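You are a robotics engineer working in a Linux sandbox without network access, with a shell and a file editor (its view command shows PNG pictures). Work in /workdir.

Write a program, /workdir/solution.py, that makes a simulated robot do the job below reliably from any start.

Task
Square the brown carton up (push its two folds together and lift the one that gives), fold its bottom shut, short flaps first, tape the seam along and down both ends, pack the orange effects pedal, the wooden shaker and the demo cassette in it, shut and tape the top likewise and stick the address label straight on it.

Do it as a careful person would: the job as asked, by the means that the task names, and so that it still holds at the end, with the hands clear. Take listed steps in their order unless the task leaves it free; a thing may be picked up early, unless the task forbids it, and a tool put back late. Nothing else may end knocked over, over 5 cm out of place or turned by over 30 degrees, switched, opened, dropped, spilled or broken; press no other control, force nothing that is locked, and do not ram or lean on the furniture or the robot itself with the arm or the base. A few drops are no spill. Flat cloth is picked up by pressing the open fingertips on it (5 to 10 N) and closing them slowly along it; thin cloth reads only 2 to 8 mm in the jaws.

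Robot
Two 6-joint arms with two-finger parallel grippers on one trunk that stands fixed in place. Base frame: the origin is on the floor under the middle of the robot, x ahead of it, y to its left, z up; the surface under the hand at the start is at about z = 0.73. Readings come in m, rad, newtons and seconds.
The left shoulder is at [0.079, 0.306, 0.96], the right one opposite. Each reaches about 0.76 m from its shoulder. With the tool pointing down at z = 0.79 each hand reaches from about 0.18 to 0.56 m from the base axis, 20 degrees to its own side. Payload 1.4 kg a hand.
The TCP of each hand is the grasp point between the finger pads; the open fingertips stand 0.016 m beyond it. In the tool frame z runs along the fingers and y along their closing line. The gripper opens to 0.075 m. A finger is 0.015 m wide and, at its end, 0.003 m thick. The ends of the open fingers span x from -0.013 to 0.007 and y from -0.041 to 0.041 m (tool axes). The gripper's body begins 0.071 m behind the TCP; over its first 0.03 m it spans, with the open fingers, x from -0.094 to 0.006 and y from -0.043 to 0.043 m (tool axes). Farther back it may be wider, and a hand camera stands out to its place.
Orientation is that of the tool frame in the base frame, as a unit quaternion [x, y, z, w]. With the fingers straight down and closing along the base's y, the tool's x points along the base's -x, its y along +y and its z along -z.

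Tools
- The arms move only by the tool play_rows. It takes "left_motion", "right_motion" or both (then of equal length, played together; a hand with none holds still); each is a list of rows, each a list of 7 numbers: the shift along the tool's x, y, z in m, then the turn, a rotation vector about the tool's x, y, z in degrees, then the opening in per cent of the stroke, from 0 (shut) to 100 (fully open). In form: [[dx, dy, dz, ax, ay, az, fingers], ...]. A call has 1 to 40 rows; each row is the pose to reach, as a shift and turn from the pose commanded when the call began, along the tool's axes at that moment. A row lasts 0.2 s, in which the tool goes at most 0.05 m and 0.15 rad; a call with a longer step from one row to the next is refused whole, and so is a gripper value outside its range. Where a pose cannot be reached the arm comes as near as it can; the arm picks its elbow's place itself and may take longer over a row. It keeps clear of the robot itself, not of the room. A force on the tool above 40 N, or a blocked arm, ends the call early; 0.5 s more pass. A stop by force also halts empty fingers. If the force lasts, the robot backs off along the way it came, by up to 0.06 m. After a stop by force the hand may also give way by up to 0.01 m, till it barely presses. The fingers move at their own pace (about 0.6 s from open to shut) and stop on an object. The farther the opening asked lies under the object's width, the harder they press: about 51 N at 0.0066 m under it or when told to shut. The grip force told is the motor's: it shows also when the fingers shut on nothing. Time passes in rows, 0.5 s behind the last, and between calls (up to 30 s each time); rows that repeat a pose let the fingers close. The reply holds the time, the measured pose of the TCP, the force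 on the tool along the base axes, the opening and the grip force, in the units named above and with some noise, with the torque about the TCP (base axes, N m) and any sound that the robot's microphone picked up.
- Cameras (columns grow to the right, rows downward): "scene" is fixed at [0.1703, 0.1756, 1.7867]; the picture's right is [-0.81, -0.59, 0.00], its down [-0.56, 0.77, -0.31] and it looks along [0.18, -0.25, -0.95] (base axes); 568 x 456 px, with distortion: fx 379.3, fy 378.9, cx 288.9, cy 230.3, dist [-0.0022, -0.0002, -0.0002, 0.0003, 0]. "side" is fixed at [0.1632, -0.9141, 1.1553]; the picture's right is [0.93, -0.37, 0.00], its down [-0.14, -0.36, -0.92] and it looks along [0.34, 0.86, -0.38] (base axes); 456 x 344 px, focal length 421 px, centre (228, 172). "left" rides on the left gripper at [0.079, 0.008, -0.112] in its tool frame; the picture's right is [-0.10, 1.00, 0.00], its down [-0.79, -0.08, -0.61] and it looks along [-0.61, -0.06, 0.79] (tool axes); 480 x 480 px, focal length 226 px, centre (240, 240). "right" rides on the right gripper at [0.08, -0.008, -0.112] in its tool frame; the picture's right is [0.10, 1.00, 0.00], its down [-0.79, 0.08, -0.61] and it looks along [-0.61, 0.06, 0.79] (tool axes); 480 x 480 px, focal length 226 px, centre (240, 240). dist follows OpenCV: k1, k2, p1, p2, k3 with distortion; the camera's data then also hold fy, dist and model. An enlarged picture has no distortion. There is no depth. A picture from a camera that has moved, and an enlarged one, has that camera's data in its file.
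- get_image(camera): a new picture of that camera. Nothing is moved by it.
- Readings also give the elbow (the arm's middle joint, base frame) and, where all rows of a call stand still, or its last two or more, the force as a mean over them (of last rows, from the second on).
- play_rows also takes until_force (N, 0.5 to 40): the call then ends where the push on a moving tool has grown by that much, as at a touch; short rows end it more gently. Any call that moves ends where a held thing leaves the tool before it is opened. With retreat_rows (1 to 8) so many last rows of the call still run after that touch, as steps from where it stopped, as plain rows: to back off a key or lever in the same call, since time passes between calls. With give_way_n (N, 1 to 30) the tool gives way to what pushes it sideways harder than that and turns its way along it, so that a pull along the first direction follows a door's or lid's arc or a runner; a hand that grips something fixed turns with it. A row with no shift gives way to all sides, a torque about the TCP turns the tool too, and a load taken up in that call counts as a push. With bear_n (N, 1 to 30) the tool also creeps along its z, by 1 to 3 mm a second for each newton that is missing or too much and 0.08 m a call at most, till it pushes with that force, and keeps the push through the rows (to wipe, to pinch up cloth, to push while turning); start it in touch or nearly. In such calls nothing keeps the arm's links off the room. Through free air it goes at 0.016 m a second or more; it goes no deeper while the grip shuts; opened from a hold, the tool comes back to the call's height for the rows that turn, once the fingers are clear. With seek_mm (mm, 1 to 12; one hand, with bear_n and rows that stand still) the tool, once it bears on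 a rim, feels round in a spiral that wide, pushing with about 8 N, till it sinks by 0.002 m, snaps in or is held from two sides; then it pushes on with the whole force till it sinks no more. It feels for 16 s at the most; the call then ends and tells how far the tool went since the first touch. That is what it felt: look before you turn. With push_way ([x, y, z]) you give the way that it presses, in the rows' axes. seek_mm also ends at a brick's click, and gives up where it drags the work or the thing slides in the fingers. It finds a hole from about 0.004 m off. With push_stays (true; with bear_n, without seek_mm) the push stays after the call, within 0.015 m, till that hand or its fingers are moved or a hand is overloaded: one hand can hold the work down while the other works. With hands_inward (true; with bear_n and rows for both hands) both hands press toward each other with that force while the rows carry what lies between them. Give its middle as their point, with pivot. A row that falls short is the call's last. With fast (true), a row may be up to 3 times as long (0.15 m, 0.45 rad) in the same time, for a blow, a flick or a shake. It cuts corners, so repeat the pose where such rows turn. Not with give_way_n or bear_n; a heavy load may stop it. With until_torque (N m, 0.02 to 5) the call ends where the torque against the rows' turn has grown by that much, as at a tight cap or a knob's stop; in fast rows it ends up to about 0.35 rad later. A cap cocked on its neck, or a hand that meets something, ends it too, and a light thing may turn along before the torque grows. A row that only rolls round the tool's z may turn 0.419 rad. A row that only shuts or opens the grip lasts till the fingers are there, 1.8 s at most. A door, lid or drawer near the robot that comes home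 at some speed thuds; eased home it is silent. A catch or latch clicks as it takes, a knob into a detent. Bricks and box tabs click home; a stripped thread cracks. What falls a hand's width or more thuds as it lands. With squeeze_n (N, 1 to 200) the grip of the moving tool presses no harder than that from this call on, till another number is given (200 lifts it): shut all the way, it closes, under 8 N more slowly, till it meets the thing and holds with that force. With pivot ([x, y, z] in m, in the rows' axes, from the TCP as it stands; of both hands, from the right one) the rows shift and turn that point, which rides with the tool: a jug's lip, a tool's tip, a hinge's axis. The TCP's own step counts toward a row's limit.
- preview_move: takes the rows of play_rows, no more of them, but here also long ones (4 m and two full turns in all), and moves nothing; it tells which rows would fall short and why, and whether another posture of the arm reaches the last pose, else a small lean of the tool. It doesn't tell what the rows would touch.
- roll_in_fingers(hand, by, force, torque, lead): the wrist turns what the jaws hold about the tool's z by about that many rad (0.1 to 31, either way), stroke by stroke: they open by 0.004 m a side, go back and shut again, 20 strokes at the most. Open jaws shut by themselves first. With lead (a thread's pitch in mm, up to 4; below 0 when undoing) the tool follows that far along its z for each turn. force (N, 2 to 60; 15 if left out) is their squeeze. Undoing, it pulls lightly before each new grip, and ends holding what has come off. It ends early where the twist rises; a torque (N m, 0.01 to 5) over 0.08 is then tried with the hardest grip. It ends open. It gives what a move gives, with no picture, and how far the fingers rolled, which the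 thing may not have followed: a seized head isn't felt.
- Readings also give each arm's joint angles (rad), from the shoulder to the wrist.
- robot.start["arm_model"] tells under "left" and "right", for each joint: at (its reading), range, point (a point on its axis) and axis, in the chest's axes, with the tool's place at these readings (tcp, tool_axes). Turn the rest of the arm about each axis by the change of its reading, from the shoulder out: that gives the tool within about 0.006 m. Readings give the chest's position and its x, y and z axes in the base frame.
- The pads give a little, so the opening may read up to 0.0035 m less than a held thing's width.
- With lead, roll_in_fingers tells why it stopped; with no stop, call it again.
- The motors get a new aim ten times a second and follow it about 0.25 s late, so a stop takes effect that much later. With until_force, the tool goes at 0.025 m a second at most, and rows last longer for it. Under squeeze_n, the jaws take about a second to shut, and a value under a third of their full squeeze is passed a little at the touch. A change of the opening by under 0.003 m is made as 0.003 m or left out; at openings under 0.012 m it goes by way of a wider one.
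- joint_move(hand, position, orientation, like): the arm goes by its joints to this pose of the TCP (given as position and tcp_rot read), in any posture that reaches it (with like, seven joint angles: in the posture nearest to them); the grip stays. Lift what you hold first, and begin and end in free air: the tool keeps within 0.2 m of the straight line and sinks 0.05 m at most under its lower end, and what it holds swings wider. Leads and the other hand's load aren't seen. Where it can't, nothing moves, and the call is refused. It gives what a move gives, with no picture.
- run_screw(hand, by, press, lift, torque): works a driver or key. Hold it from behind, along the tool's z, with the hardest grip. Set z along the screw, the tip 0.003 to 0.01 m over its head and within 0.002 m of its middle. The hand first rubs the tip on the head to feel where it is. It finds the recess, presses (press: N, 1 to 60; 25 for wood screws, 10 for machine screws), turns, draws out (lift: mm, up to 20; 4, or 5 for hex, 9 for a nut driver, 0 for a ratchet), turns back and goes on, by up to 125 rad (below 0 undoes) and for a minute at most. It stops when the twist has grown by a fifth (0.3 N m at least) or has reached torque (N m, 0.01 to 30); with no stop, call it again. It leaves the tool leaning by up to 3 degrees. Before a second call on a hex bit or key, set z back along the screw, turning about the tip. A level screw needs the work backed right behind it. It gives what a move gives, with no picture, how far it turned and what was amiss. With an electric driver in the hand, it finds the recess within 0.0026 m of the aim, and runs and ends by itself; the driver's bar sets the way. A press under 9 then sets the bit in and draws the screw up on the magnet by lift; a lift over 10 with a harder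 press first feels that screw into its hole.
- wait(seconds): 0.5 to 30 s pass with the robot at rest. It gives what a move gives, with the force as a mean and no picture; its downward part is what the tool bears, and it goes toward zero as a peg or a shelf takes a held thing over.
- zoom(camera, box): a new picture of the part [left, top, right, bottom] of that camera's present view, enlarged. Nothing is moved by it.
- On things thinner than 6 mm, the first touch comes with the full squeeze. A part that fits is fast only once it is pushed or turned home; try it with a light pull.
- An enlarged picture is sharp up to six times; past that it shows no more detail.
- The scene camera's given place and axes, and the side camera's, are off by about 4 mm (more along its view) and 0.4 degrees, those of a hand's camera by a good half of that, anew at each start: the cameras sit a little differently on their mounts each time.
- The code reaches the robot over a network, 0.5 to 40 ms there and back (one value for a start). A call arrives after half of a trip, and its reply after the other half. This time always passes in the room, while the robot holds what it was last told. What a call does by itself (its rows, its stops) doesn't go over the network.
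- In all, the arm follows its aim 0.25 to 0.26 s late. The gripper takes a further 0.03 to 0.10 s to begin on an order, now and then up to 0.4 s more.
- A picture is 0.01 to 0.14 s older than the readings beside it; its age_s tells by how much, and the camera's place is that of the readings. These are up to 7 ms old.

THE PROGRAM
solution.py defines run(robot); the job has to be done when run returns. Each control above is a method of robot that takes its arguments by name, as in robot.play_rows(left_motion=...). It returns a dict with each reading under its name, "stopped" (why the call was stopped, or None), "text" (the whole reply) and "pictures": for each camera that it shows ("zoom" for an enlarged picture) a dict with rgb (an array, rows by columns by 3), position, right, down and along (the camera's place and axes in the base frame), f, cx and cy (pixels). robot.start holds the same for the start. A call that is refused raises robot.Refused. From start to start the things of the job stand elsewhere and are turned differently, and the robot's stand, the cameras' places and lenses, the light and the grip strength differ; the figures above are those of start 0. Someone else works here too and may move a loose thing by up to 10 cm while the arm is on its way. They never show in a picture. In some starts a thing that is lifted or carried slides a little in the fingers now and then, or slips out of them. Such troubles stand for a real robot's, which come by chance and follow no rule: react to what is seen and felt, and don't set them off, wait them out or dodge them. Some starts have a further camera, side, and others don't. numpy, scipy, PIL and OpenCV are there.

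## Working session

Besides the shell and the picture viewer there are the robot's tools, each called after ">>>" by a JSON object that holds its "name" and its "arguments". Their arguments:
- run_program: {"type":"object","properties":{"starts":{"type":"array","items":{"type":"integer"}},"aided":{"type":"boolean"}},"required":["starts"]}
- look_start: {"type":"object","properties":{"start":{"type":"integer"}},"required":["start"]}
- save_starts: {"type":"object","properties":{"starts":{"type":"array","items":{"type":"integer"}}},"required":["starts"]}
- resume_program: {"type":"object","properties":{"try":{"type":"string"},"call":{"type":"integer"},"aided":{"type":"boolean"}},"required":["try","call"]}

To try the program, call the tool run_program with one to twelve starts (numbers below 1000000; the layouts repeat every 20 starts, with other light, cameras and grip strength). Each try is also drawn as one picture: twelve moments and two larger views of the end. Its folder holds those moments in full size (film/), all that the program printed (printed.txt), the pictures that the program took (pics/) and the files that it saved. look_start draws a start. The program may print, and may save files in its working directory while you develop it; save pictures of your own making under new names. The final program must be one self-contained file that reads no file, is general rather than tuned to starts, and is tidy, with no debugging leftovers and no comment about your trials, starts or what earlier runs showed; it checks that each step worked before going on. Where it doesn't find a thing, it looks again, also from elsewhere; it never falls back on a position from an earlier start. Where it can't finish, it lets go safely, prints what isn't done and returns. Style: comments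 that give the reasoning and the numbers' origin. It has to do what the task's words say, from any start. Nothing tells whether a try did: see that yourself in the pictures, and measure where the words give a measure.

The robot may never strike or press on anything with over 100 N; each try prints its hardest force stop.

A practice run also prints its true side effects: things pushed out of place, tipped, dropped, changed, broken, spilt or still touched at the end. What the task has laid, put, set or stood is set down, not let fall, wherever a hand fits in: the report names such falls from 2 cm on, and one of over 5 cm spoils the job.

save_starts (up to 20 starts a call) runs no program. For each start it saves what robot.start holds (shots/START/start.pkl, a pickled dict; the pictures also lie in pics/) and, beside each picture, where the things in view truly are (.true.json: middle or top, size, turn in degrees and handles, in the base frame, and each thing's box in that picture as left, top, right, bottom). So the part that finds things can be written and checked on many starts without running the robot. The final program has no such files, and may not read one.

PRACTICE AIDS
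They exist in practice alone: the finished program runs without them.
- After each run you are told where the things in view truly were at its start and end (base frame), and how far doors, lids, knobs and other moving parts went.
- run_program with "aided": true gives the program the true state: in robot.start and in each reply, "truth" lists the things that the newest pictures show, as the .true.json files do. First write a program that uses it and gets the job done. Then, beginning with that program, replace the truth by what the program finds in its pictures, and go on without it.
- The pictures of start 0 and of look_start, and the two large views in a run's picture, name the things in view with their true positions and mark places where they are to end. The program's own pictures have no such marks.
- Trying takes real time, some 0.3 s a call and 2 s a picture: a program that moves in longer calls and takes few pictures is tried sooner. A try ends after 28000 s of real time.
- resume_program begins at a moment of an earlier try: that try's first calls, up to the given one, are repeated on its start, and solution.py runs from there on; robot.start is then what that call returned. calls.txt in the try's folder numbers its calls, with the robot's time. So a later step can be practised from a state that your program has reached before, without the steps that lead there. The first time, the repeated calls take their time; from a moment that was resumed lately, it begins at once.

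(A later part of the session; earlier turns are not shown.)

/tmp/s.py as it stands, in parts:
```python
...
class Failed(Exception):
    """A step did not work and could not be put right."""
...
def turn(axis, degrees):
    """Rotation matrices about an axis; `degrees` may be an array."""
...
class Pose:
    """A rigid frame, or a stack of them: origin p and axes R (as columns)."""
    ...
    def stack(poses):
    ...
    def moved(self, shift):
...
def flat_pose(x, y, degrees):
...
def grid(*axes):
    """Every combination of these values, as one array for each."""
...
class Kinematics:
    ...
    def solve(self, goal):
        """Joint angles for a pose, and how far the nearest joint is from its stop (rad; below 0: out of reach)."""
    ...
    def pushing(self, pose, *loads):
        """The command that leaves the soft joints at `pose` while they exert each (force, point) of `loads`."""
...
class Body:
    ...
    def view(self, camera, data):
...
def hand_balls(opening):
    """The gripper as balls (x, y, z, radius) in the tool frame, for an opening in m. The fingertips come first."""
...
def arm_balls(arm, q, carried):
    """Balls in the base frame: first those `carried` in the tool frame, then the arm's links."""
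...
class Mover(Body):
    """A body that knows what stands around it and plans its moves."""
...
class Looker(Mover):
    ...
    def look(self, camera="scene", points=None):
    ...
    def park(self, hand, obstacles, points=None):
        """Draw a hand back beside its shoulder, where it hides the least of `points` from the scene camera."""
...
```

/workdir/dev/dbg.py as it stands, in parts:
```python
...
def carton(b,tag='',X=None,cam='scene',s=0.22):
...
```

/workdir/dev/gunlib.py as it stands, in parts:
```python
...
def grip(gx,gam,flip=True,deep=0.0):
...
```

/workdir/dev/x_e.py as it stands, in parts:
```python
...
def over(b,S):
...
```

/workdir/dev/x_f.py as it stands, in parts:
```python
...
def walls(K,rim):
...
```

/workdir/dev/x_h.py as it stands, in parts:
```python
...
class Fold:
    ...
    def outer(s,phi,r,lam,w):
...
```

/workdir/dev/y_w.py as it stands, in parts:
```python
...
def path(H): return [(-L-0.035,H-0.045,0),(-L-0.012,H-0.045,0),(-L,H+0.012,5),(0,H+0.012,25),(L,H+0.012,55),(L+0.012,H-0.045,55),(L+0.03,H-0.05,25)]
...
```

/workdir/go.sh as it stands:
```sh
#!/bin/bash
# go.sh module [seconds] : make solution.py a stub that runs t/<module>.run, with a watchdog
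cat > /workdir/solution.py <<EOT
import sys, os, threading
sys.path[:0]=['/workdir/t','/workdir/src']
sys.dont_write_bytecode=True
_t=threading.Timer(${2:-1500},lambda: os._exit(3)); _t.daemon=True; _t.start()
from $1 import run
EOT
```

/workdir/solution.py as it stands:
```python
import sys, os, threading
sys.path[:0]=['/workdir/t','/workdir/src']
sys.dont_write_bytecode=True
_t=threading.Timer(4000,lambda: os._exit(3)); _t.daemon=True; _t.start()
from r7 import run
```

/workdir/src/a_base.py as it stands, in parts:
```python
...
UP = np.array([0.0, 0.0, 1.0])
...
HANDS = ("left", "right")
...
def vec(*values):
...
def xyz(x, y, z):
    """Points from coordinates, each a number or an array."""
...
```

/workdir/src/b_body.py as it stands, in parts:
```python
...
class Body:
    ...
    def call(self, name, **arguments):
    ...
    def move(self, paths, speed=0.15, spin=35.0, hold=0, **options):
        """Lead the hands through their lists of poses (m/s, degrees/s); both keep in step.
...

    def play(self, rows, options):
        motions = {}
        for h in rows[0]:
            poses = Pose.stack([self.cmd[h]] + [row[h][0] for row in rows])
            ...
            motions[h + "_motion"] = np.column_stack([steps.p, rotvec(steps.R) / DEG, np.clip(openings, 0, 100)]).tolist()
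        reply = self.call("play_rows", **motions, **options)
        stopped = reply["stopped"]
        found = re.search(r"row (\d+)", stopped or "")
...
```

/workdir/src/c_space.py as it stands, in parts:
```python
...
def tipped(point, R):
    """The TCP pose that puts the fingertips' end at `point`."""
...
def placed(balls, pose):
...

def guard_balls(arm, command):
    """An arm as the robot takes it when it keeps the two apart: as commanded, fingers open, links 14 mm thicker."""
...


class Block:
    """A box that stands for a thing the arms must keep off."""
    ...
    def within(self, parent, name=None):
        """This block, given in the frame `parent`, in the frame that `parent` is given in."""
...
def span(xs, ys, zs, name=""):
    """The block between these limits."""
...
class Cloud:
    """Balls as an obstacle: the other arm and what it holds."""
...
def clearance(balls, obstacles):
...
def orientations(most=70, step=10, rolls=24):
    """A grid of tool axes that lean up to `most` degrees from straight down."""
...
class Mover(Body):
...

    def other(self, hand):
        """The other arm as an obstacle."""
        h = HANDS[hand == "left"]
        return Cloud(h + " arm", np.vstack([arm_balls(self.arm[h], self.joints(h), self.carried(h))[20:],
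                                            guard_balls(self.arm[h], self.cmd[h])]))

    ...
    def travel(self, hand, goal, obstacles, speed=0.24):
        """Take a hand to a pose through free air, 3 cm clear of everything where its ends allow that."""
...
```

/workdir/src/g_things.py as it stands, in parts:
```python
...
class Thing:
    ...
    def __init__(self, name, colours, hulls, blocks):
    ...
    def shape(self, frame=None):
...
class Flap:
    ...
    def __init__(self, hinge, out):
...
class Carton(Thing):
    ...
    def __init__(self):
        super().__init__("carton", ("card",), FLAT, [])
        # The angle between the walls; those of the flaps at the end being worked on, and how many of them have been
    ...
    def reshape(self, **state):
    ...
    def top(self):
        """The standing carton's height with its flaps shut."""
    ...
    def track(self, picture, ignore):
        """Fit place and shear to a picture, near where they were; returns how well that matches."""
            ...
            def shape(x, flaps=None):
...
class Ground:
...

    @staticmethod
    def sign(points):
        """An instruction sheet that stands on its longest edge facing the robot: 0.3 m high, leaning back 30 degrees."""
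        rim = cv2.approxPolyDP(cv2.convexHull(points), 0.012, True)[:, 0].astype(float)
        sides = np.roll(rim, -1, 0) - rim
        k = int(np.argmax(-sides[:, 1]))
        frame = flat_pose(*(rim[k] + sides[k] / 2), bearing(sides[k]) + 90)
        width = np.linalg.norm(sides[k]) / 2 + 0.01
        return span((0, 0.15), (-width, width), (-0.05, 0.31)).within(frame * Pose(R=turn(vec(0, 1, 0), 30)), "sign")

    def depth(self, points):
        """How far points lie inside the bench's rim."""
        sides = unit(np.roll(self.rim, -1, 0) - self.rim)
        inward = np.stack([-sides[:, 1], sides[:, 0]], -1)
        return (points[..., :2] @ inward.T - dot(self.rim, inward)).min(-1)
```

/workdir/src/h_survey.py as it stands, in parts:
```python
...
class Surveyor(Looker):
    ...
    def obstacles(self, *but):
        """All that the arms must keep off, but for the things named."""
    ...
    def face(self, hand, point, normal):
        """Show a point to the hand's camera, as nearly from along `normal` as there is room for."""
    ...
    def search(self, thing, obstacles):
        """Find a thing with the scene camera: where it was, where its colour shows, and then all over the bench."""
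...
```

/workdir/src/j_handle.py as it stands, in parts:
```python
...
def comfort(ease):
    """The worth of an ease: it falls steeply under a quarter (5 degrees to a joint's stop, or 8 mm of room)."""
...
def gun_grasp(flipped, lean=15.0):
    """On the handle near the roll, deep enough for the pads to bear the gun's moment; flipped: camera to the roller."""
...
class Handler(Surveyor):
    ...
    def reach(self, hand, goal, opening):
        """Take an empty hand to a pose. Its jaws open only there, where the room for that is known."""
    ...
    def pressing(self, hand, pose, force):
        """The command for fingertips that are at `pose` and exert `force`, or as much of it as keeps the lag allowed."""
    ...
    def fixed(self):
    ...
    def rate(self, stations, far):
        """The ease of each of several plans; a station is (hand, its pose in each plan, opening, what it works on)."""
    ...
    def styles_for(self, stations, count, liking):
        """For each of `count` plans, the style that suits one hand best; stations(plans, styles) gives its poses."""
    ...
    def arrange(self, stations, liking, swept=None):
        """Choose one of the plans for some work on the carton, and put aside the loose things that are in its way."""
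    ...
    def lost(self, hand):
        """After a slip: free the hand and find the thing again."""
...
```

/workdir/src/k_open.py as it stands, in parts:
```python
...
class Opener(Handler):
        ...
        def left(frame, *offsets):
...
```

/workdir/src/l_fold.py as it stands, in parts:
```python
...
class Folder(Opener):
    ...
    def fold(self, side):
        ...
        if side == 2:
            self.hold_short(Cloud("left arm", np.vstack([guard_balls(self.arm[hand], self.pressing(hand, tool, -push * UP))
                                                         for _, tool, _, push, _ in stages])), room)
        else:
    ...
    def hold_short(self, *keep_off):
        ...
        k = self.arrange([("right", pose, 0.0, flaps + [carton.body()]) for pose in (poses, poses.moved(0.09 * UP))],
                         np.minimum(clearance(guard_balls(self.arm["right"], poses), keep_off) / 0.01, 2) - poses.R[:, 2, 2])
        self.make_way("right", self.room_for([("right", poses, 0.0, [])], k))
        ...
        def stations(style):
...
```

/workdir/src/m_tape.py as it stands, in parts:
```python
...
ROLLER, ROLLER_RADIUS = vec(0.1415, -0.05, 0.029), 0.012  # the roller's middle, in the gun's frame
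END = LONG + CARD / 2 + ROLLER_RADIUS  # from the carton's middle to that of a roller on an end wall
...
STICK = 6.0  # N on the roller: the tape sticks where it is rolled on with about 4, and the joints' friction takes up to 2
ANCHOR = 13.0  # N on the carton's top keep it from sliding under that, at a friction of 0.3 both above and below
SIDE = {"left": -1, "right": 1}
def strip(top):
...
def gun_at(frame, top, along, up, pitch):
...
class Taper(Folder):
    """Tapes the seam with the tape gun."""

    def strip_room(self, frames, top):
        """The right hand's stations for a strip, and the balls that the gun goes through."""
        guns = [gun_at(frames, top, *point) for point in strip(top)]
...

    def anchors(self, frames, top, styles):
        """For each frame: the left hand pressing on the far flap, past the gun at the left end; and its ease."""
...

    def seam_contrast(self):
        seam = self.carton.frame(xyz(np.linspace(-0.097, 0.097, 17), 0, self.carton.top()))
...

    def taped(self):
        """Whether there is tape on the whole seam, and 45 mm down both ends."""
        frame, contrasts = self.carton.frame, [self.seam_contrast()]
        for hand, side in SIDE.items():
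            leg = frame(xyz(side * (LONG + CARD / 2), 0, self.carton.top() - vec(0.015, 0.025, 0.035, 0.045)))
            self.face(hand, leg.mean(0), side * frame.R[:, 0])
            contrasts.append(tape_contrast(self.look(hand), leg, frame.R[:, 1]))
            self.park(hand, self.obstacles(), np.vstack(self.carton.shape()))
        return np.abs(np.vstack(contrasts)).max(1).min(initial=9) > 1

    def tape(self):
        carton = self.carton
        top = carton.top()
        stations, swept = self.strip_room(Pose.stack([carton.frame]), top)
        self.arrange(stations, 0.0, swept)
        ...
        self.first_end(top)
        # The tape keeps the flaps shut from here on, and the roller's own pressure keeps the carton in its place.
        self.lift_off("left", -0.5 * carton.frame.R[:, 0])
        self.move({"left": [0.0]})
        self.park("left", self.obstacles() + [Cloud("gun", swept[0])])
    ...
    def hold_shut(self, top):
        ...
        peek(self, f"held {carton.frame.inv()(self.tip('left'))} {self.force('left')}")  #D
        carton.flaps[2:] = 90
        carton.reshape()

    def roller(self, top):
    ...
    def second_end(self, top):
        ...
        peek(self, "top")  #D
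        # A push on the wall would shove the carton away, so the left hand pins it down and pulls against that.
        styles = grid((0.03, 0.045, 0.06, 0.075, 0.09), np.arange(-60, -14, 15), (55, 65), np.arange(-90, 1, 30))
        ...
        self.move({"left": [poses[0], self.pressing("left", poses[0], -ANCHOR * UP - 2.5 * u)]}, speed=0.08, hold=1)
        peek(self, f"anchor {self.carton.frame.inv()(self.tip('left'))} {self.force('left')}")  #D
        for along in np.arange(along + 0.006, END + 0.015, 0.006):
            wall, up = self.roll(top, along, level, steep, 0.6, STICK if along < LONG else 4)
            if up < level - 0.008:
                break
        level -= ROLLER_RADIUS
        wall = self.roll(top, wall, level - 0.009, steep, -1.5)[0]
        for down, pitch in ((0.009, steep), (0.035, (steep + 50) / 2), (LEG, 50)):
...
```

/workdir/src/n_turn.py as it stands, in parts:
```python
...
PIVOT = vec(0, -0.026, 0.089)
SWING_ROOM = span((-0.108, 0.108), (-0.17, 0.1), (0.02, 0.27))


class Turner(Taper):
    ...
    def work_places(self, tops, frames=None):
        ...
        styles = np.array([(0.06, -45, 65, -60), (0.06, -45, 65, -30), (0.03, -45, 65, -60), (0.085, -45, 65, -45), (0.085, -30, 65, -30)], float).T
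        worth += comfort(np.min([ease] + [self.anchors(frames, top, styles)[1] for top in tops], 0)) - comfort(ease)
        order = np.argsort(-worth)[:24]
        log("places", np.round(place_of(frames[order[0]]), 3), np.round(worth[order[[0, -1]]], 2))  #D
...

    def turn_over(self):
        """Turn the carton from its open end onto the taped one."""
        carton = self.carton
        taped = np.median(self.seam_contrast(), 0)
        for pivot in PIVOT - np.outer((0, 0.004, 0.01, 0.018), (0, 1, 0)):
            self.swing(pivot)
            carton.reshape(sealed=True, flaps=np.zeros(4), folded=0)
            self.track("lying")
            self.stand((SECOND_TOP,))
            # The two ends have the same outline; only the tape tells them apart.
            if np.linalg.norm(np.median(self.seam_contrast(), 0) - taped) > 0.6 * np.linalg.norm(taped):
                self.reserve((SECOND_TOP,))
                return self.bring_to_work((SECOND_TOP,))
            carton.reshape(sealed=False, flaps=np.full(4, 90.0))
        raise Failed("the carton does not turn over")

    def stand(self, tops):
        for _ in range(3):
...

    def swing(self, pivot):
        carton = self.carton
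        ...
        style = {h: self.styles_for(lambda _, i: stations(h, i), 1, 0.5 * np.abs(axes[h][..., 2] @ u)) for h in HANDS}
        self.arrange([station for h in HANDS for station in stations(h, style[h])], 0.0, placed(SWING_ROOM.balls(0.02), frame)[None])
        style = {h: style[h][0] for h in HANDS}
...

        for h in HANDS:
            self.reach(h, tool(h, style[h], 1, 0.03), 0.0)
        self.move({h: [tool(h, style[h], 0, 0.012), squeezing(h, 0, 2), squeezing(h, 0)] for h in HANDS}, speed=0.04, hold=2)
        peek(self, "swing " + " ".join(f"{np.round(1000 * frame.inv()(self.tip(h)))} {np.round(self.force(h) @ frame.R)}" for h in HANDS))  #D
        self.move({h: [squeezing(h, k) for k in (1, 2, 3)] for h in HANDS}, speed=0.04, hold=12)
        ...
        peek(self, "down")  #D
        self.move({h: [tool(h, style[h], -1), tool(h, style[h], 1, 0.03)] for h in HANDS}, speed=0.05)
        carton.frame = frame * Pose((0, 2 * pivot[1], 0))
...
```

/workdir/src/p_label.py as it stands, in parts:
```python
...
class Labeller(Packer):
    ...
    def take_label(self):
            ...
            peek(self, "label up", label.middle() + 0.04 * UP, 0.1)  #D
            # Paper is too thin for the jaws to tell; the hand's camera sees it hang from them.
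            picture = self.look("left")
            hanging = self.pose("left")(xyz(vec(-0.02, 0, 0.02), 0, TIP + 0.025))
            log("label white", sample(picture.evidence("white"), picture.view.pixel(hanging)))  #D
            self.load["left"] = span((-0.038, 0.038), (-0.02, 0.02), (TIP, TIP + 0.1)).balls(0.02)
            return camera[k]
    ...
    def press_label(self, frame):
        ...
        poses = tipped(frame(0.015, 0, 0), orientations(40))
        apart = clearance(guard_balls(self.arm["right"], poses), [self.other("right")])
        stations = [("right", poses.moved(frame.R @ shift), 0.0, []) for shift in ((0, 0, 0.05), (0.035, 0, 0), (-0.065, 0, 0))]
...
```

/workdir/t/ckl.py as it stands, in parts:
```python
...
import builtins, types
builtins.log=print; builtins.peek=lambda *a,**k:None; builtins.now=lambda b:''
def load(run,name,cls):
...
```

```bash
cd /workdir && cat t/q1.py | cut -c1-220; ls runs/*/ | grep -i "pkl" | sort | uniq -c | sort -rn | head -8; ls runs/07[6-9]*/*.pkl runs/08*/*.pkl 2>/dev/null | head
```

```text
from dbg import *
from n_turn import *
def run(robot):
    b=Mover(robot); rng=np.random.default_rng(1); out=[]; t0=time.time(); shown=0
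    def rows(h,poses):
        S=b.cmd[h].inv()*Pose.stack(poses); return np.column_stack([S.p,rotvec(S.R)/DEG,0*S.p[:,0]+(0 if h=='left' else 30)]).tolist()
    for k in range(20000):
        if len(out)>=420 or time.time()-t0>420: break
        F=flat_pose(rng.uniform(.36,.5),rng.uniform(-.34,-.06),rng.uniform(-90,-40)); top=rng.choice([.105,.179])
        if rng.random()<.75: R=gun_at(F,top,rng.uniform(0.0,.16),rng.uniform(-.07,.02),rng.uniform(20,85))*gun_grasp(True)
        else: R=F*tipped(vec(rng.uniform(-.05,.1),rng.uniform(-.07,.07),top),leaning(*np.array([rng.uniform(90,270),rng.uniform(0,60),rng.uniform(-180,180)])))
        L=F*tipped(vec(rng.uniform(-.12,.06),rng.uniform(-.07,.09),top+rng.uniform(-.08,.02)),leaning(*np.array([rng.uniform(-80,40),rng.uniform(10,75),rng.uniform(-120,120)])))
        qR,mR=b.arm['right'].solve(R); qL,mL=b.arm['left'].solve(L)
        if min(mR,mL)<0.08: continue
        if clearance(placed(GUARD,R),b.core)<0.01: continue
        d=np.zeros(6); d[0]=0.7*b.arm['left'].mirror*rng.uniform(0.3,1); d[1]=-0.6*rng.random()
        Q=qL+np.linspace(1,-0.1,32)[:,None]*d
        if (Q<b.arm['left'].low+.05).any() or (Q>b.arm['left'].high-.05).any(): continue
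        PL=b.arm['left'].chain(Q)[0]
        if clearance(placed(GUARD,PL),b.core).min()<0.01: continue
        car=hand_balls(0.02)
        g=least_gap(arm_balls(b.arm['left'],Q,car),arm_balls(b.arm['right'],qR,car)[None])
        if g[0]<0.09 or g[-1]>0.03: continue
        q0={h:b.joints(h) for h in HANDS}
        lead=[b.arm['left'].chain(q0['left']+s*(Q[0]-q0['left']))[0] for s in (.33,.66,1,1,1,1)]
        rl=[b.cmd['right']]*2+[b.arm['right'].chain(q0['right']+s*(qR-q0['right']))[0] for s in (.25,.5,.75,1)]
        try: r=robot.preview_move(left_motion=rows('left',lead+[PL[i] for i in range(32)]),right_motion=rows('right',rl+[R]*32))
        except robot.Refused as e: log('refused',str(e)[:200]); continue
        if shown<3: log(r['text'][:900]); shown+=1
        out.append((Q,qR,r['text']))
    keep('prev',out); log(len(out),time.time()-t0)
     14 trk068.pkl
      6 trk106.pkl
      6 trk105.pkl
      4 trk197.pkl
      4 trk131.pkl
      4 trk117.pkl
      4 data.pkl
      4 cal.pkl
runs/077_start5/prev.pkl
runs/078_start5/trk228.pkl
runs/078_start5/trk308.pkl
runs/078_start5/trk327.pkl
runs/078_start5/trk339.pkl
runs/082_start5/leg_left.pkl
runs/082_start5/leg_right.pkl
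runs/082_start5/trk310.pkl
runs/084_start5/trk322.pkl
runs/085_start5/in_cas.pkl
```

```bash
cd /workdir && cat t/q2.py | cut -c1-200 | head -50; head -c 700 runs/077_start5/log.txt
```

```text
import sys; sys.path[:0]=['/workdir/t','/workdir/src']
from off import *
np.set_printoptions(precision=2,suppress=True,linewidth=200)
for h,s in (('left',-1),('right',1)):
    p,F=pickle.load(open(f'/workdir/runs/082_start5/leg_{h}.pkl','rb'))
    tint,light=log_colour(p.view.rgb); w=tint@vec(0.25,-0.58)/0.4
    for name,pts in (('leg',[vec(s*(LONG+CARD/2),0,0.179-z) for z in np.arange(0.012,0.08,0.008)]),('top',[vec(x,0,0.179) for x in np.linspace(-0.1,0.1,11)])):
        P=np.array(pts)[:,None]+xyz(0,vec(-0.012,0.012,-0.042,0.042),0)
        px=p.view.pixel(F(P.reshape(-1,3)))
        a=sample(w,px).reshape(-1,4); l=sample(light,px).reshape(-1,4)
        print(h,name,a[:,:2].mean(1)-a[:,2:].mean(1)); print('   light',l[:,:2].mean(1)-l[:,2:].mean(1), sample(p.hidden*1.,px).reshape(-1,4).max(1))
left hand would fall short: row 31, 32, 33, 34, 35, 36, 37, 38 (row 31: the arm would meet the other arm; short by 0.012 m and 0.017 rad; no clear posture reaches the last pose from here; it does with the tool turned by [-0.122, -0.122, -0.192] rad about the base axes)
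left hand would fall short: row 29, 30, 31, 32, 33, 34, 35, 36, 37, 38 (row 29: the arm would meet the other arm; short by 0.007 m and 0.017 rad; no clear posture reaches the last pose from here; it does with the tool turned by [-0.489, 0.175, 0.052] rad about the base axes)
left hand would fall short: row 29, 30, 31, 32, 33, 34, 35, 36, 37, 38 (row 29: the arm would meet the other arm; short by 0.014 m and 0.035 rad; another 
```

```bash
cd /workdir && cat > t/p15.py <<'E'
from ckl import *
from q_job import *
b=load('092_start7','close1',Worker); f=b.carton.frame; top=b.carton.top()
styles = grid((0.03, 0.045, 0.06, 0.075, 0.09), np.arange(-60, -14, 15), (55, 65), np.arange(-90, 1, 30))
poses,ease=b.anchors(Pose.stack([f]),top,styles); P=poses[0]
L,R=b.arm['left'],b.arm['right']; u=f.R[:,0]
print(np.round(L.offsets/DEG,1),np.round(R.offsets/DEG,1),L.mount.p,R.mount.p)
cl=b.pressing('left',P,-ANCHOR*UP-2.5*u); ql=L.solve(cl)[0]
def gb(h,q):
    balls = arm_balls(b.read[h], q, hand_balls(0.075)[np.r_[0:48:3, 48:68]]); balls[..., -11:, 3] += 0.014; return balls
def pair(gl,gr):
    D=np.linalg.norm(gl[:,None,:3]-gr[None,:,:3],axis=-1)-gl[:,3,None]-gr[None,:,3]; i,j=np.unravel_index(D.argmin(),D.shape); return round(D.min(),4),int(i),int(j)
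for al in (0.085,0.095,0.101,0.12):
    g=gun_at(f,top,al,0.006,78); c=R.pushing(g*gun_grasp(True),(GUN_WEIGHT*UP,g(GUN_MIDDLE)),(-0.6*u-6*UP,g(ROLLER))); qr=R.solve(c)[0]
    print(al,pair(gb('left',ql),gb('right',qr)))
data=pickle.load(open('/workdir/runs/077_start5/prev.pkl','rb')); b=Mover(Fake(5)); out=[]
for Q,qR,text in data:
    m=re.search(r'\(row (\d+): the arm would meet the other',text)
    if m and int(m.group(1))>7:
        k=int(m.group(1))-7; out.append(pair(gb('left',(Q[k]+Q[k-1])/2),gb('right',qR)))
out=np.array(out); kind=lambda i: np.digitize(i,(16,27,31,36,43,45))
names='fing body motor cam fore upper wrist'.split()
for a in range(7):
    for c in range(7):
        s=out[(kind(out[:,1])==a)&(kind(out[:,2])==c),0]*1000
        if len(s): print(names[a],names[c],len(s),np.round(np.percentile(s,(0,50,90,100))))
E
cd t; timeout 300 python3 p15.py
```

```text
[-0.6  0.8  0.2  0.8 -2.9  0.4] [-0.   0.2  0.3 -2.1 -0.6 -0.6] [ 0.0228  0.0112 -0.0055] [ 0.0064  0.0022 -0.003 ]
0.085 (np.float64(0.0223), 37, 9)
0.095 (np.float64(0.0168), 37, 9)
0.101 (np.float64(0.0138), 37, 9)
0.12 (np.float64(0.0071), 37, 9)
fing fing 3 [-13.  11.  60.  72.]
fing body 1 [-18. -18. -18. -18.]
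fing motor 1 [-32. -32. -32. -32.]
fing wrist 2 [12. 15. 18. 18.]
body fing 13 [-17. -10.   9.  14.]
body cam 2 [-30. -25. -20. -19.]
motor fing 31 [-19.  -2.   7.  11.]
motor cam 1 [-21. -21. -21. -21.]
cam fing 13 [-23.  -7.  17.  67.]
cam body 2 [-24. -23. -23. -22.]
fore fing 134 [-33.  -0.  13.  33.]
fore body 24 [-17.   3.  15.  23.]
fore fore 1 [25. 25. 25. 25.]
fore wrist 18 [-54. -18.   9.  18.]
upper body 1 [17. 17. 17. 17.]
upper wrist 5 [-17. -14.  55.  87.]
wrist fing 52 [-22. -10.   0.  15.]
wrist body 2 [-24. -20. -18. -17.]
wrist motor 1 [-17. -17. -17. -17.]
wrist cam 1 [-35. -35. -35. -35.]
```

```bash
cd /workdir && grep -n "guard_balls" src/*.py | cut -c1-60; python3 - <<'E'
import sys; sys.path.insert(0,'/workdir/t')
from ed import sub
sub('b_body.py',('''    def play(self, rows, options):
        motions = {}
''','''    def motions(self, rows):
        """Rows of {hand: (pose, opening)} as the robot takes them."""
        motions = {}
'''),('''        reply = self.call("play_rows", **motions, **options)
''','''        return motions

    def allowed(self, paths):
        """Whether the robot would let the hands go through these equally long lists of poses."""
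        rows = [{h: (pose, self.grip[h]) for h, pose in zip(paths, poses)} for poses in zip(*paths.values())]
        return "fall short" not in self.robot.preview_move(**self.motions(rows))["text"]

    def play(self, rows, options):
        reply = self.call("play_rows", **self.motions(rows), **options)
'''))
sub('c_space.py',(('def guard_balls(arm, command):','class Block:'),'class Block:'),
('''    def other(self, hand):
''','''    def guard(self, hand, command):
        """An arm as the robot takes it when it keeps the two apart: as commanded and read, fingers open, links 14 mm thicker.

        That agrees with preview_move to about 15 mm.
        """
        balls = arm_balls(self.read[hand], self.arm[hand].solve(command)[0], hand_balls(0.075)[np.r_[0:48:3, 48:68]])
        balls[..., -11:, 3] += 0.014
        return balls

    def other(self, hand):
'''),('guard_balls(self.arm[h], self.cmd[h])]))','placed(self.guard(h, self.cmd[h]), self.arm[hand].mount)]))'))
sub('l_fold.py',('''guard_balls(self.arm[hand], self.pressing(hand, tool, -push * UP))
                                                         for''','''self.guard(hand, self.pressing(hand, tool, -push * UP))
                                                         for'''),('guard_balls(self.arm["right"], poses)','self.guard("right", poses)'))
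sub('p_label.py',('clearance(guard_balls(self.arm["right"], poses), [self.other("right")])','clearance(self.guard("right", poses), [Cloud("left arm", self.guard("left", self.cmd["left"]))])'))
sub('g_things.py',('super().__init__("carton", ("card",), FLAT, [])','super().__init__("carton", ("card", "tape"), FLAT, [])'))
sub('m_tape.py',(('    def anchors(self, frames, top, styles):','    def seam_contrast(self):'),'''    def last_turn(self, frames, top):
        """The gun's frames on its way round the left end, and the right hand's commands for them."""
        guns = [gun_at(frames, top, *point) for point in strip(top)[3:6]]
        return guns, [self.arm["right"].pushing(gun * gun_grasp(True), (GUN_WEIGHT * UP, gun(GUN_MIDDLE)), (force, gun(ROLLER)))
                      for gun, force in zip(guns, (-STICK * UP, STICK * frames.R[..., 0], STICK * frames.R[..., 0]))]

    def anchors(self, frames, top, styles):
        """For each style and frame: the left hand pressing on the far flap, past the gun at the left end; and its ease."""
        left, (guns, commands) = self.arm["left"], self.last_turn(frames, top)
        balls = np.vstack([block.balls(0.02) for block in self.things["tape gun"].blocks])
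        swept = np.concatenate([placed(balls, gun) for gun in guns], -2)
        passing = np.concatenate([self.guard("right", command) for command in commands], -2)
        lid = span((-LONG, LONG), (-SHORT, SHORT), (0, top))
        poses, eases = [], []
        for along, *angles in zip(*styles):
            tool = tipped(vec(-along, 0.04, top), leaning(*angles))
            pose = frames * tool
            room = np.minimum(least_gap(arm_balls(left, left.solve(pose)[0], hand_balls(0.0))[:, 16:], swept),
                              least_gap(self.guard("left", self.pressing("left", pose, -ANCHOR * UP)), passing) - 0.005)
            poses.append(pose)
            # Pressed down near its corner, the carton would swing round that.
            eases.append(np.minimum(self.ease("left", pose, self.fixed(), (), 0.0), room / 0.03) - 10 * max(along - 0.06, 0)
                         - (clearance(placed(hand_balls(0.0)[8:], tool), [lid]) < 0.001))
        return Pose.stack(poses), np.array(eases)

    def anchor(self, top):
        """Pin the carton down with the left hand and pull against the roller's push, where the robot lets the gun go by."""
        frame = self.carton.frame
        styles = grid((0.03, 0.045, 0.06, 0.075, 0.09), np.arange(-60, -14, 15), (55, 65), np.arange(-90, 1, 30))
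        poses, eases = self.anchors(Pose.stack([frame]), top, styles)
        for k in np.argsort(-eases[:, 0])[[0, 1, 2, 4, 7, 11, 16, 22]]:
            pose = poses[k, 0]
            command = self.pressing("left", pose, -ANCHOR * UP - 2.5 * frame.R[:, 0])
            log("anchor", np.round(eases[k], 2), np.array(styles)[:, k])  #D
            self.travel("left", pose.moved(0.025 * UP), self.obstacles())
            if self.allowed({"left": [command] * 4, "right": [self.cmd["right"]] + self.last_turn(frame, top)[1]}):
                return self.move({"left": [pose, command]}, speed=0.08, hold=1)
        self.park("left", self.obstacles())

    def seal(self):
        """Tape the seam, and once more if there are bare places."""
        strips = 0
        while not (self.carton.flaps.min() == 90 and self.taped()):
            strips += 1
            if strips > 3:
                raise Failed("the tape does not cover the seam")
            try:
                self.tape()
            except Slipped:
                self.lift_off("left")
                self.lost("right")
            self.track()

'''),
(('    def taped(self):','    def tape(self):'),'''    def taped(self):
        """Whether there is tape on the whole seam, and 40 mm down both ends."""
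        frame, seam = self.carton.frame, self.seam_contrast()
        self.tape_look, shown = np.median(seam, 0), list(seam)
        for hand, side in SIDE.items():
            leg = frame(xyz(side * (LONG + CARD / 2), 0, self.carton.top() - vec(0.034, 0.04, 0.046)))
            self.face(hand, leg.mean(0), side * frame.R[:, 0])
            # An end may lie in deep shade, where a third of the contrast has to do; the mean takes the grain out.
            contrast = tape_contrast(self.look(hand), leg, frame.R[:, 1])
            shown += [3 * contrast.mean(0)] if len(contrast) else []
            self.park(hand, self.obstacles(), np.vstack(self.carton.shape()))
        return all(np.abs(contrast).max() > 1 for contrast in shown)

'''),
('''        # The tape keeps the flaps shut from here on, and the roller's own pressure keeps the carton in its place.
''','''        # The tape keeps the flaps shut from here on, and the roller's own pressure keeps the carton in its place.
        carton.reshape(flaps=np.full(4, 90.0))
'''),
('''        carton.flaps[2:] = 90
        carton.reshape()
''',''),
(('''        # A push on the wall would shove the carton away''','''        peek(self, f"anchor'''),'''        self.anchor(top)
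        peek(self, f"anchor'''),
('''            if up < level - 0.008:
                break
''','''            if up < level - 0.008:
                break
        wall = max(wall, END - 0.006)
'''),
('''    """Tapes the seam with the tape gun."""
''','''    """Tapes the seam with the tape gun."""

    tape_look = None  # the contrast of the taped seam in the scene camera
'''))
sub('n_turn.py',
('''        worth += comfort(np.min([ease] + [self.anchors(frames, top, styles)[1] for top in tops], 0)) - comfort(ease)
''','''        more = [self.anchors(frames, top, styles)[1].max(0) for top in tops]
        if FIRST_TOP in tops:
            more.append(np.max([self.rate(self.swing_stations("right", frames, leaning(*style)), self.fixed())
                                for style in vec((135, 50, 45), (135, 60, -165), (120, 70, 165), (135, 40, -150))], 0) + 0.1)
        worth += comfort(np.min([ease] + more, 0)) - comfort(ease)
'''),
(('    def turn_over(self):','    def stand(self, tops):'),'''    def turn_over(self):
        """Turn the carton from its open end onto the taped one."""
        carton = self.carton
        for pivot in PIVOT - np.outer((0, 0.004, 0.01, 0.018), (0, 1, 0)):
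            if not carton.sealed:
                self.swing(pivot)
                self.track("lying")
            self.stand((SECOND_TOP,))
            # The two ends have the same outline; only the tape tells them apart.
            if np.linalg.norm(np.median(self.seam_contrast(), 0) - self.tape_look) > 0.6 * np.linalg.norm(self.tape_look):
                self.reserve((SECOND_TOP,))
                return self.bring_to_work((SECOND_TOP,))
            carton.reshape(sealed=False, flaps=np.full(4, 90.0))
        raise Failed("the carton does not turn over")

'''),
(('    def swing(self, pivot):','''        self.arrange([station for h in HANDS for station in stations(h, style[h])]'''),'''    @staticmethod
    def swinging(hand, frame, axes, k, gap=0.0, pivot=PIVOT):
        """A hand with its fingertips at an end wall, at stage k of the swing; its axes are given in the carton's frame."""
        return frame * tipped(pivot + SWING[k] + vec(SIDE[hand] * (LONG + CARD / 2 + gap), 0, 0), axes)

    def swing_stations(self, hand, frame, axes):
        return [(hand, self.swinging(hand, frame, axes, k, gap), 0.0, []) for k, gap in ((0, 0.03), (0, 0), (3, 0))]

    def swing(self, pivot):
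        carton = self.carton
        frame, u = carton.frame, carton.frame.R[:, 0]
        axes = {}
        for h in HANDS:
            # The carton turns between the hands, so they keep outside the planes of its end walls.
            some = turn(vec(0, 1, 0), SIDE[h] * 90) @ orientations(60)
            slab = [span((-0.108, 0.108), (-0.2, 0.115), (-0.05, 0.3)).within(frame)]
            axes[h] = some[self.styles_for(lambda _, i: [(*station[:3], slab) for station in self.swing_stations(h, frame, some[i])],
                                           1, 0.5 * np.abs(some[:, 0, 2]))]
        self.arrange([station for h in HANDS for station in stations(h, style[h])]'''),
(('''        self.arrange([station for h in HANDS for station in stations(h, style[h])]''','''        peek(self, "swing "'''),'''        self.arrange([station for h in HANDS for station in self.swing_stations(h, frame, axes[h])], 0.0,
                     placed(SWING_ROOM.balls(0.02), frame)[None])
        log("swing", [np.round(axes[h][0, :, 2], 2) for h in HANDS])  #D

        def tool(hand, k, gap=0.0):
            return self.swinging(hand, frame, axes[hand][0], k, gap, pivot)

        def squeezing(hand, k, force=5.0):
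            """Enough to bear the carton's 1 N, and too little to keep it from swinging."""
            return self.pressing(hand, tool(hand, k), -SIDE[hand] * force * u + 0.5 * UP)

        for h in HANDS:
            self.reach(h, tool(h, 1, 0.03), 0.0)
        self.move({h: [tool(h, 0, 0.012), squeezing(h, 0, 2), squeezing(h, 0)] for h in HANDS}, speed=0.04, hold=2)
        peek(self, "swing "'''),
('[tool(h, style[h], -1), tool(h, style[h], 1, 0.03)]','[tool(h, -1), tool(h, 1, 0.03)]'),
('''        for h in HANDS:
            self.park(h, self.obstacles(), np.vstack(carton.shape()))
''','''        carton.reshape(sealed=True, flaps=np.zeros(4), folded=0)
        for h in HANDS:
            self.park(h, self.obstacles(), np.vstack(carton.shape()))
'''))
E
cat t/ed.py; sed -n '/def swing(self/,/log("swing"/p' src/n_turn.py; sed -n '/def anchor(self/,/def seam_contrast/p' src/m_tape.py | tail -4; grep -n "self.anchor(top)" -A2 src/m_tape.py; grep -n "^class Block" src/c_space.py; sed -n '/def evidence/,/^def /p' src/d_sight.py
```

```text
src/c_space.py:58:def guard_balls(arm, command):
src/c_space.py:205:                                         
src/l_fold.py:98:            self.hold_short(Cloud("left arm
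src/l_fold.py:153:                         np.minimum(cleara
src/m_tape.py:73:        passing = np.concatenate([guard_bal
src/m_tape.py:81:                              least_gap(gua
src/p_label.py:69:        apart = clearance(guard_balls(self
def sub(p,*pairs):
    p='/workdir/src/'+p; s=open(p).read()
    for a,b in pairs:
        if isinstance(a,tuple): i=s.index(a[0]); a=s[i:s.index(a[1],i)] if a[1] else s[i:]
        assert s.count(a)==1,(p,a,s.count(a))
        s=s.replace(a,b)
    open(p,'w').write(s)
    def swing(self, pivot):
        carton = self.carton
        frame, u = carton.frame, carton.frame.R[:, 0]
        axes = {}
        for h in HANDS:
            # The carton turns between the hands, so they keep outside the planes of its end walls.
            some = turn(vec(0, 1, 0), SIDE[h] * 90) @ orientations(60)
            slab = [span((-0.108, 0.108), (-0.2, 0.115), (-0.05, 0.3)).within(frame)]
            axes[h] = some[self.styles_for(lambda _, i: [(*station[:3], slab) for station in self.swing_stations(h, frame, some[i])],
                                           1, 0.5 * np.abs(some[:, 0, 2]))]
        self.arrange([station for h in HANDS for station in self.swing_stations(h, frame, axes[h])], 0.0,
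                     placed(SWING_ROOM.balls(0.02), frame)[None])
        log("swing", [np.round(axes[h][0, :, 2], 2) for h in HANDS])  #D
                self.lost("right")
            self.track()

    def seam_contrast(self):
231:        self.anchor(top)
232-        peek(self, f"anchor        peek(self, f"anchor {self.carton.frame.inv()(self.tip('left'))} {self.force('left')}")  #D
233-        for along in np.arange(along + 0.006, END + 0.015, 0.006):
58:class Block:class Block:
    def evidence(self, *names):
        """From 1 where a pixel has one of these colours to -1 where it has another; 0 where it can't be told."""
        if names == ("white",):
            # Paper is 0.45 to 0.8 lighter than the bench in log terms; other grey things here are darker than it.
            return np.minimum(self.evidence("grey"), np.clip((self.light - 0.1) * 5, -1, 1)) * ~self.hidden
        own = np.min([self.far[name] for name in names], 0)
        other = np.min([far for name, far in self.far.items() if name not in names], 0)
        evidence = np.clip(2 * (other - own) / (other + own), -1, 1) * self.trust
        if names[0] not in COLD:
            # Shade and sheen turn one warm colour into another, so those speak only weakly against each other.
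            evidence[(evidence < 0) & (other < np.min([self.far[name] for name in COLD], 0))] *= 0.15
        return evidence.astype(np.float32)


def covered(view, evidence, hulls):
```

```bash
cd /workdir && python3 - <<'E'
import sys; sys.path.insert(0,'/workdir/t')
from ed import sub
sub('c_space.py',('class Block:class Block:','class Block:'))
sub('m_tape.py',('peek(self, f"anchor        peek(self, f"anchor','peek(self, f"anchor'),('carton.reshape(flaps=np.full(4, 90.0))','carton.reshape(flaps=np.full(4, 90.0), colours=("card", "tape"))'))
sub('n_turn.py',('peek(self, "swing "        peek(self, "swing "','peek(self, "swing "'))
sub('g_things.py',('("card", "tape"), FLAT','("card",), FLAT'))
sub('p_label.py',(('''            # Paper is too thin for the jaws''','''            self.load["left"] = span'''),'''            # Paper is too thin for the jaws to tell; the hand's camera sees it hang from them.
            picture = self.look("left")
            save("label_hangs", picture.view.rgb); keep("label_hangs", (picture, self.pose("left"), camera[k]))  #D
'''))
E
cat >> t/dbg.py <<'E'
builtins.save=save; builtins.keep=keep
E
sed -i 's/^builtins.log=print;/builtins.save=builtins.keep=lambda *a:None; builtins.log=print;/' t/ckl.py
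cat > t/p15.py <<'E'
from ckl import *
from q_job import *
builtins.carton_truth=lambda b:''
b=load('092_start5','seal1',Worker)
b.robot=types.SimpleNamespace(preview_move=lambda **k:{'text':''})
t=time.time(); b.work_places((FIRST_TOP,SECOND_TOP)); print(time.time()-t); b.work_places((FIRST_TOP,),Pose.stack([b.carton.frame]))
b.carton.frame=flat_pose(0.44,-0.16,-58); b.swing(PIVOT)
b=load('092_start7','close1',Worker)
b.robot=types.SimpleNamespace(preview_move=lambda **k:{'text':''})
builtins.log=lambda *a: print(*a) if 'roll' not in a else None
b.tape()
E
cd t; timeout 400 python3 p15.py; cd ..; (nohup sh -c 'for i in $(seq 1 60); do top -b -n1 | head -16 | tail -10 | awk "{print \$9,\$12}" | tr "\n" " "; echo; sleep 60; done' > /tmp/top.log 2>&1 &)
```

```text
places [  0.46  -0.18 -54.  ] [1.3  0.92]
6.84284782409668
places [  0.475  -0.161 -49.756] [1.32 1.32]
arrange 0 0.6 1.28 [1.0, 1.0, 1.0, 1.0, 1.0, 0.86]
swing [array([ 0.94,  0.  , -0.34]), array([-0.64,  0.6 , -0.48])]
arrange 0 0.69 1.35 [1.0, 1.0, 1.0, 0.69, 1.0, 1.0, 1.0]Traceback (most recent call last):
  File "/workdir/t/p15.py", line 11, in <module>
    b.tape()
    ~~~~~~^^
  File "/workdir/src/m_tape.py", line 148, in tape
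    self.fetch(self.things["tape gun"], uses(self.things["tape gun"]))
    ~~~~~~~~~~^^^^^^^^^^^^^^^^^^^^^^^^^^^^^^^^^^^^^^^^^^^^^^^^^^^^^^^^
  File "/workdir/src/j_handle.py", line 291, in fetch
    self.shift(thing, frames[ease > 0.3], (ease + self.nearness(thing, frames))[ease > 0.3])
    ~~~~~~~~~~^^^^^^^^^^^^^^^^^^^^^^^^^^^^^^^^^^^^^^^^^^^^^^^^^^^^^^^^^^^^^^^^^^^^^^^^^^^^^^
  File "/workdir/src/j_handle.py", line 273, in shift
    log("shift", thing.name, hand, round(score, 2), place_of(thing.frame), place_of(frame))  #D
    ~~~^^^^^^^^^^^^^^^^^^^^^^^^^^^^^^^^^^^^^^^^^^^^^^^^^^^^^^^^^^^^^^^^^^^^^^^^^^^^^^^^^^^^
  File "/workdir/t/p15.py", line 10, in <lambda>
    builtins.log=lambda *a: print(*a) if 'roll' not in a else None
                                         ^^^^^^^^^^^^^^^
ValueError: The truth value of an array with more than one element is ambiguous. Use a.any() or a.all()
```

```bash
cd /workdir && python3 - <<'E'
import sys; sys.path.insert(0,'/workdir/t')
from ed import sub
sub('n_turn.py',(('''            more.append(np.max([self.rate(self.swing_stations(''','''        worth += comfort(np.min([ease] + more'''),'''            more.append(self.swing_ease(frames) + 0.1)
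'''),
('''    def swing(self, pivot):
''','''    def swing_ease(self, frames):
        """For each frame: the ease of the right hand, which has to reach round the carton to turn it over."""
        arm, eases = self.arm["right"], []
        for style in vec((135, 50, 45), (135, 60, -165), (120, 70, 165), (135, 40, -150)):
            stations = self.swing_stations("right", frames, leaning(*style))
            links = arm_balls(arm, arm.solve(stations[1][1])[0], np.zeros((0, 4)))
            links[..., :3] = (links[..., :3] - frames.p[:, None]) @ frames.R
            eases.append(np.minimum(self.rate(stations, self.fixed()), clearance(links, [SLAB]) / 0.025))
        return np.max(eases, 0)

    def swing(self, pivot):
'''),
('''            # The carton turns between the hands, so they keep outside the planes of its end walls.
''',''),
('''            slab = [span((-0.108, 0.108), (-0.2, 0.115), (-0.05, 0.3)).within(frame)]
''',''),
('''(*station[:3], slab) for station in self.swing_stations(h, frame, some[i])],
                                           1,''','''(*station[:3], [SLAB.within(frame)]) for station in self.swing_stations(h, frame, some[i])],
                                           1,'''),
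('''(0.02, 0.27))
''','''(0.02, 0.27))
SLAB = span((-0.108, 0.108), (-0.2, 0.115), (-0.05, 0.3))  # between the planes of its end walls: no place for the arms then
'''))
E
sed -i "s/print(\*a) if 'roll' not in a else None/print(*a) if 'roll' not in str(a[:2]) else None/" t/p15.py; cd t; timeout 400 python3 p15.py
```

```text
places [  0.46  -0.14 -54.  ] [1.09 0.55]
6.720642805099487
places [  0.475  -0.161 -49.756] [-0.19 -0.19]
arrange 0 0.6 1.28 [1.0, 1.0, 1.0, 1.0, 1.0, 0.86]
swing [array([ 0.94,  0.  , -0.34]), array([-0.64,  0.6 , -0.48])]
arrange 0 0.69 1.35 [1.0, 1.0, 1.0, 0.69, 1.0, 1.0, 1.0]
shift tape gun right 3.51 [ 0.5598 -0.598  14.6646] [ 0.5  -0.54 45.  ]
 taken tape gun right 0.022 [ 0.5  -0.   -0.87]
resync right 0.035 0.1
 taken tape gun right 0.022 [ 0.26  0.   -0.97]
resync right 0.026 0.08
holder 0.89 [ 0.71 -0.   -0.71]
anchor [0.34] [  0.06 -45.    65.     0.  ]
resync right 0.018 0.05
```

```bash
cd /workdir && ./go.sh r7 6000
```

```text
(no output)
```

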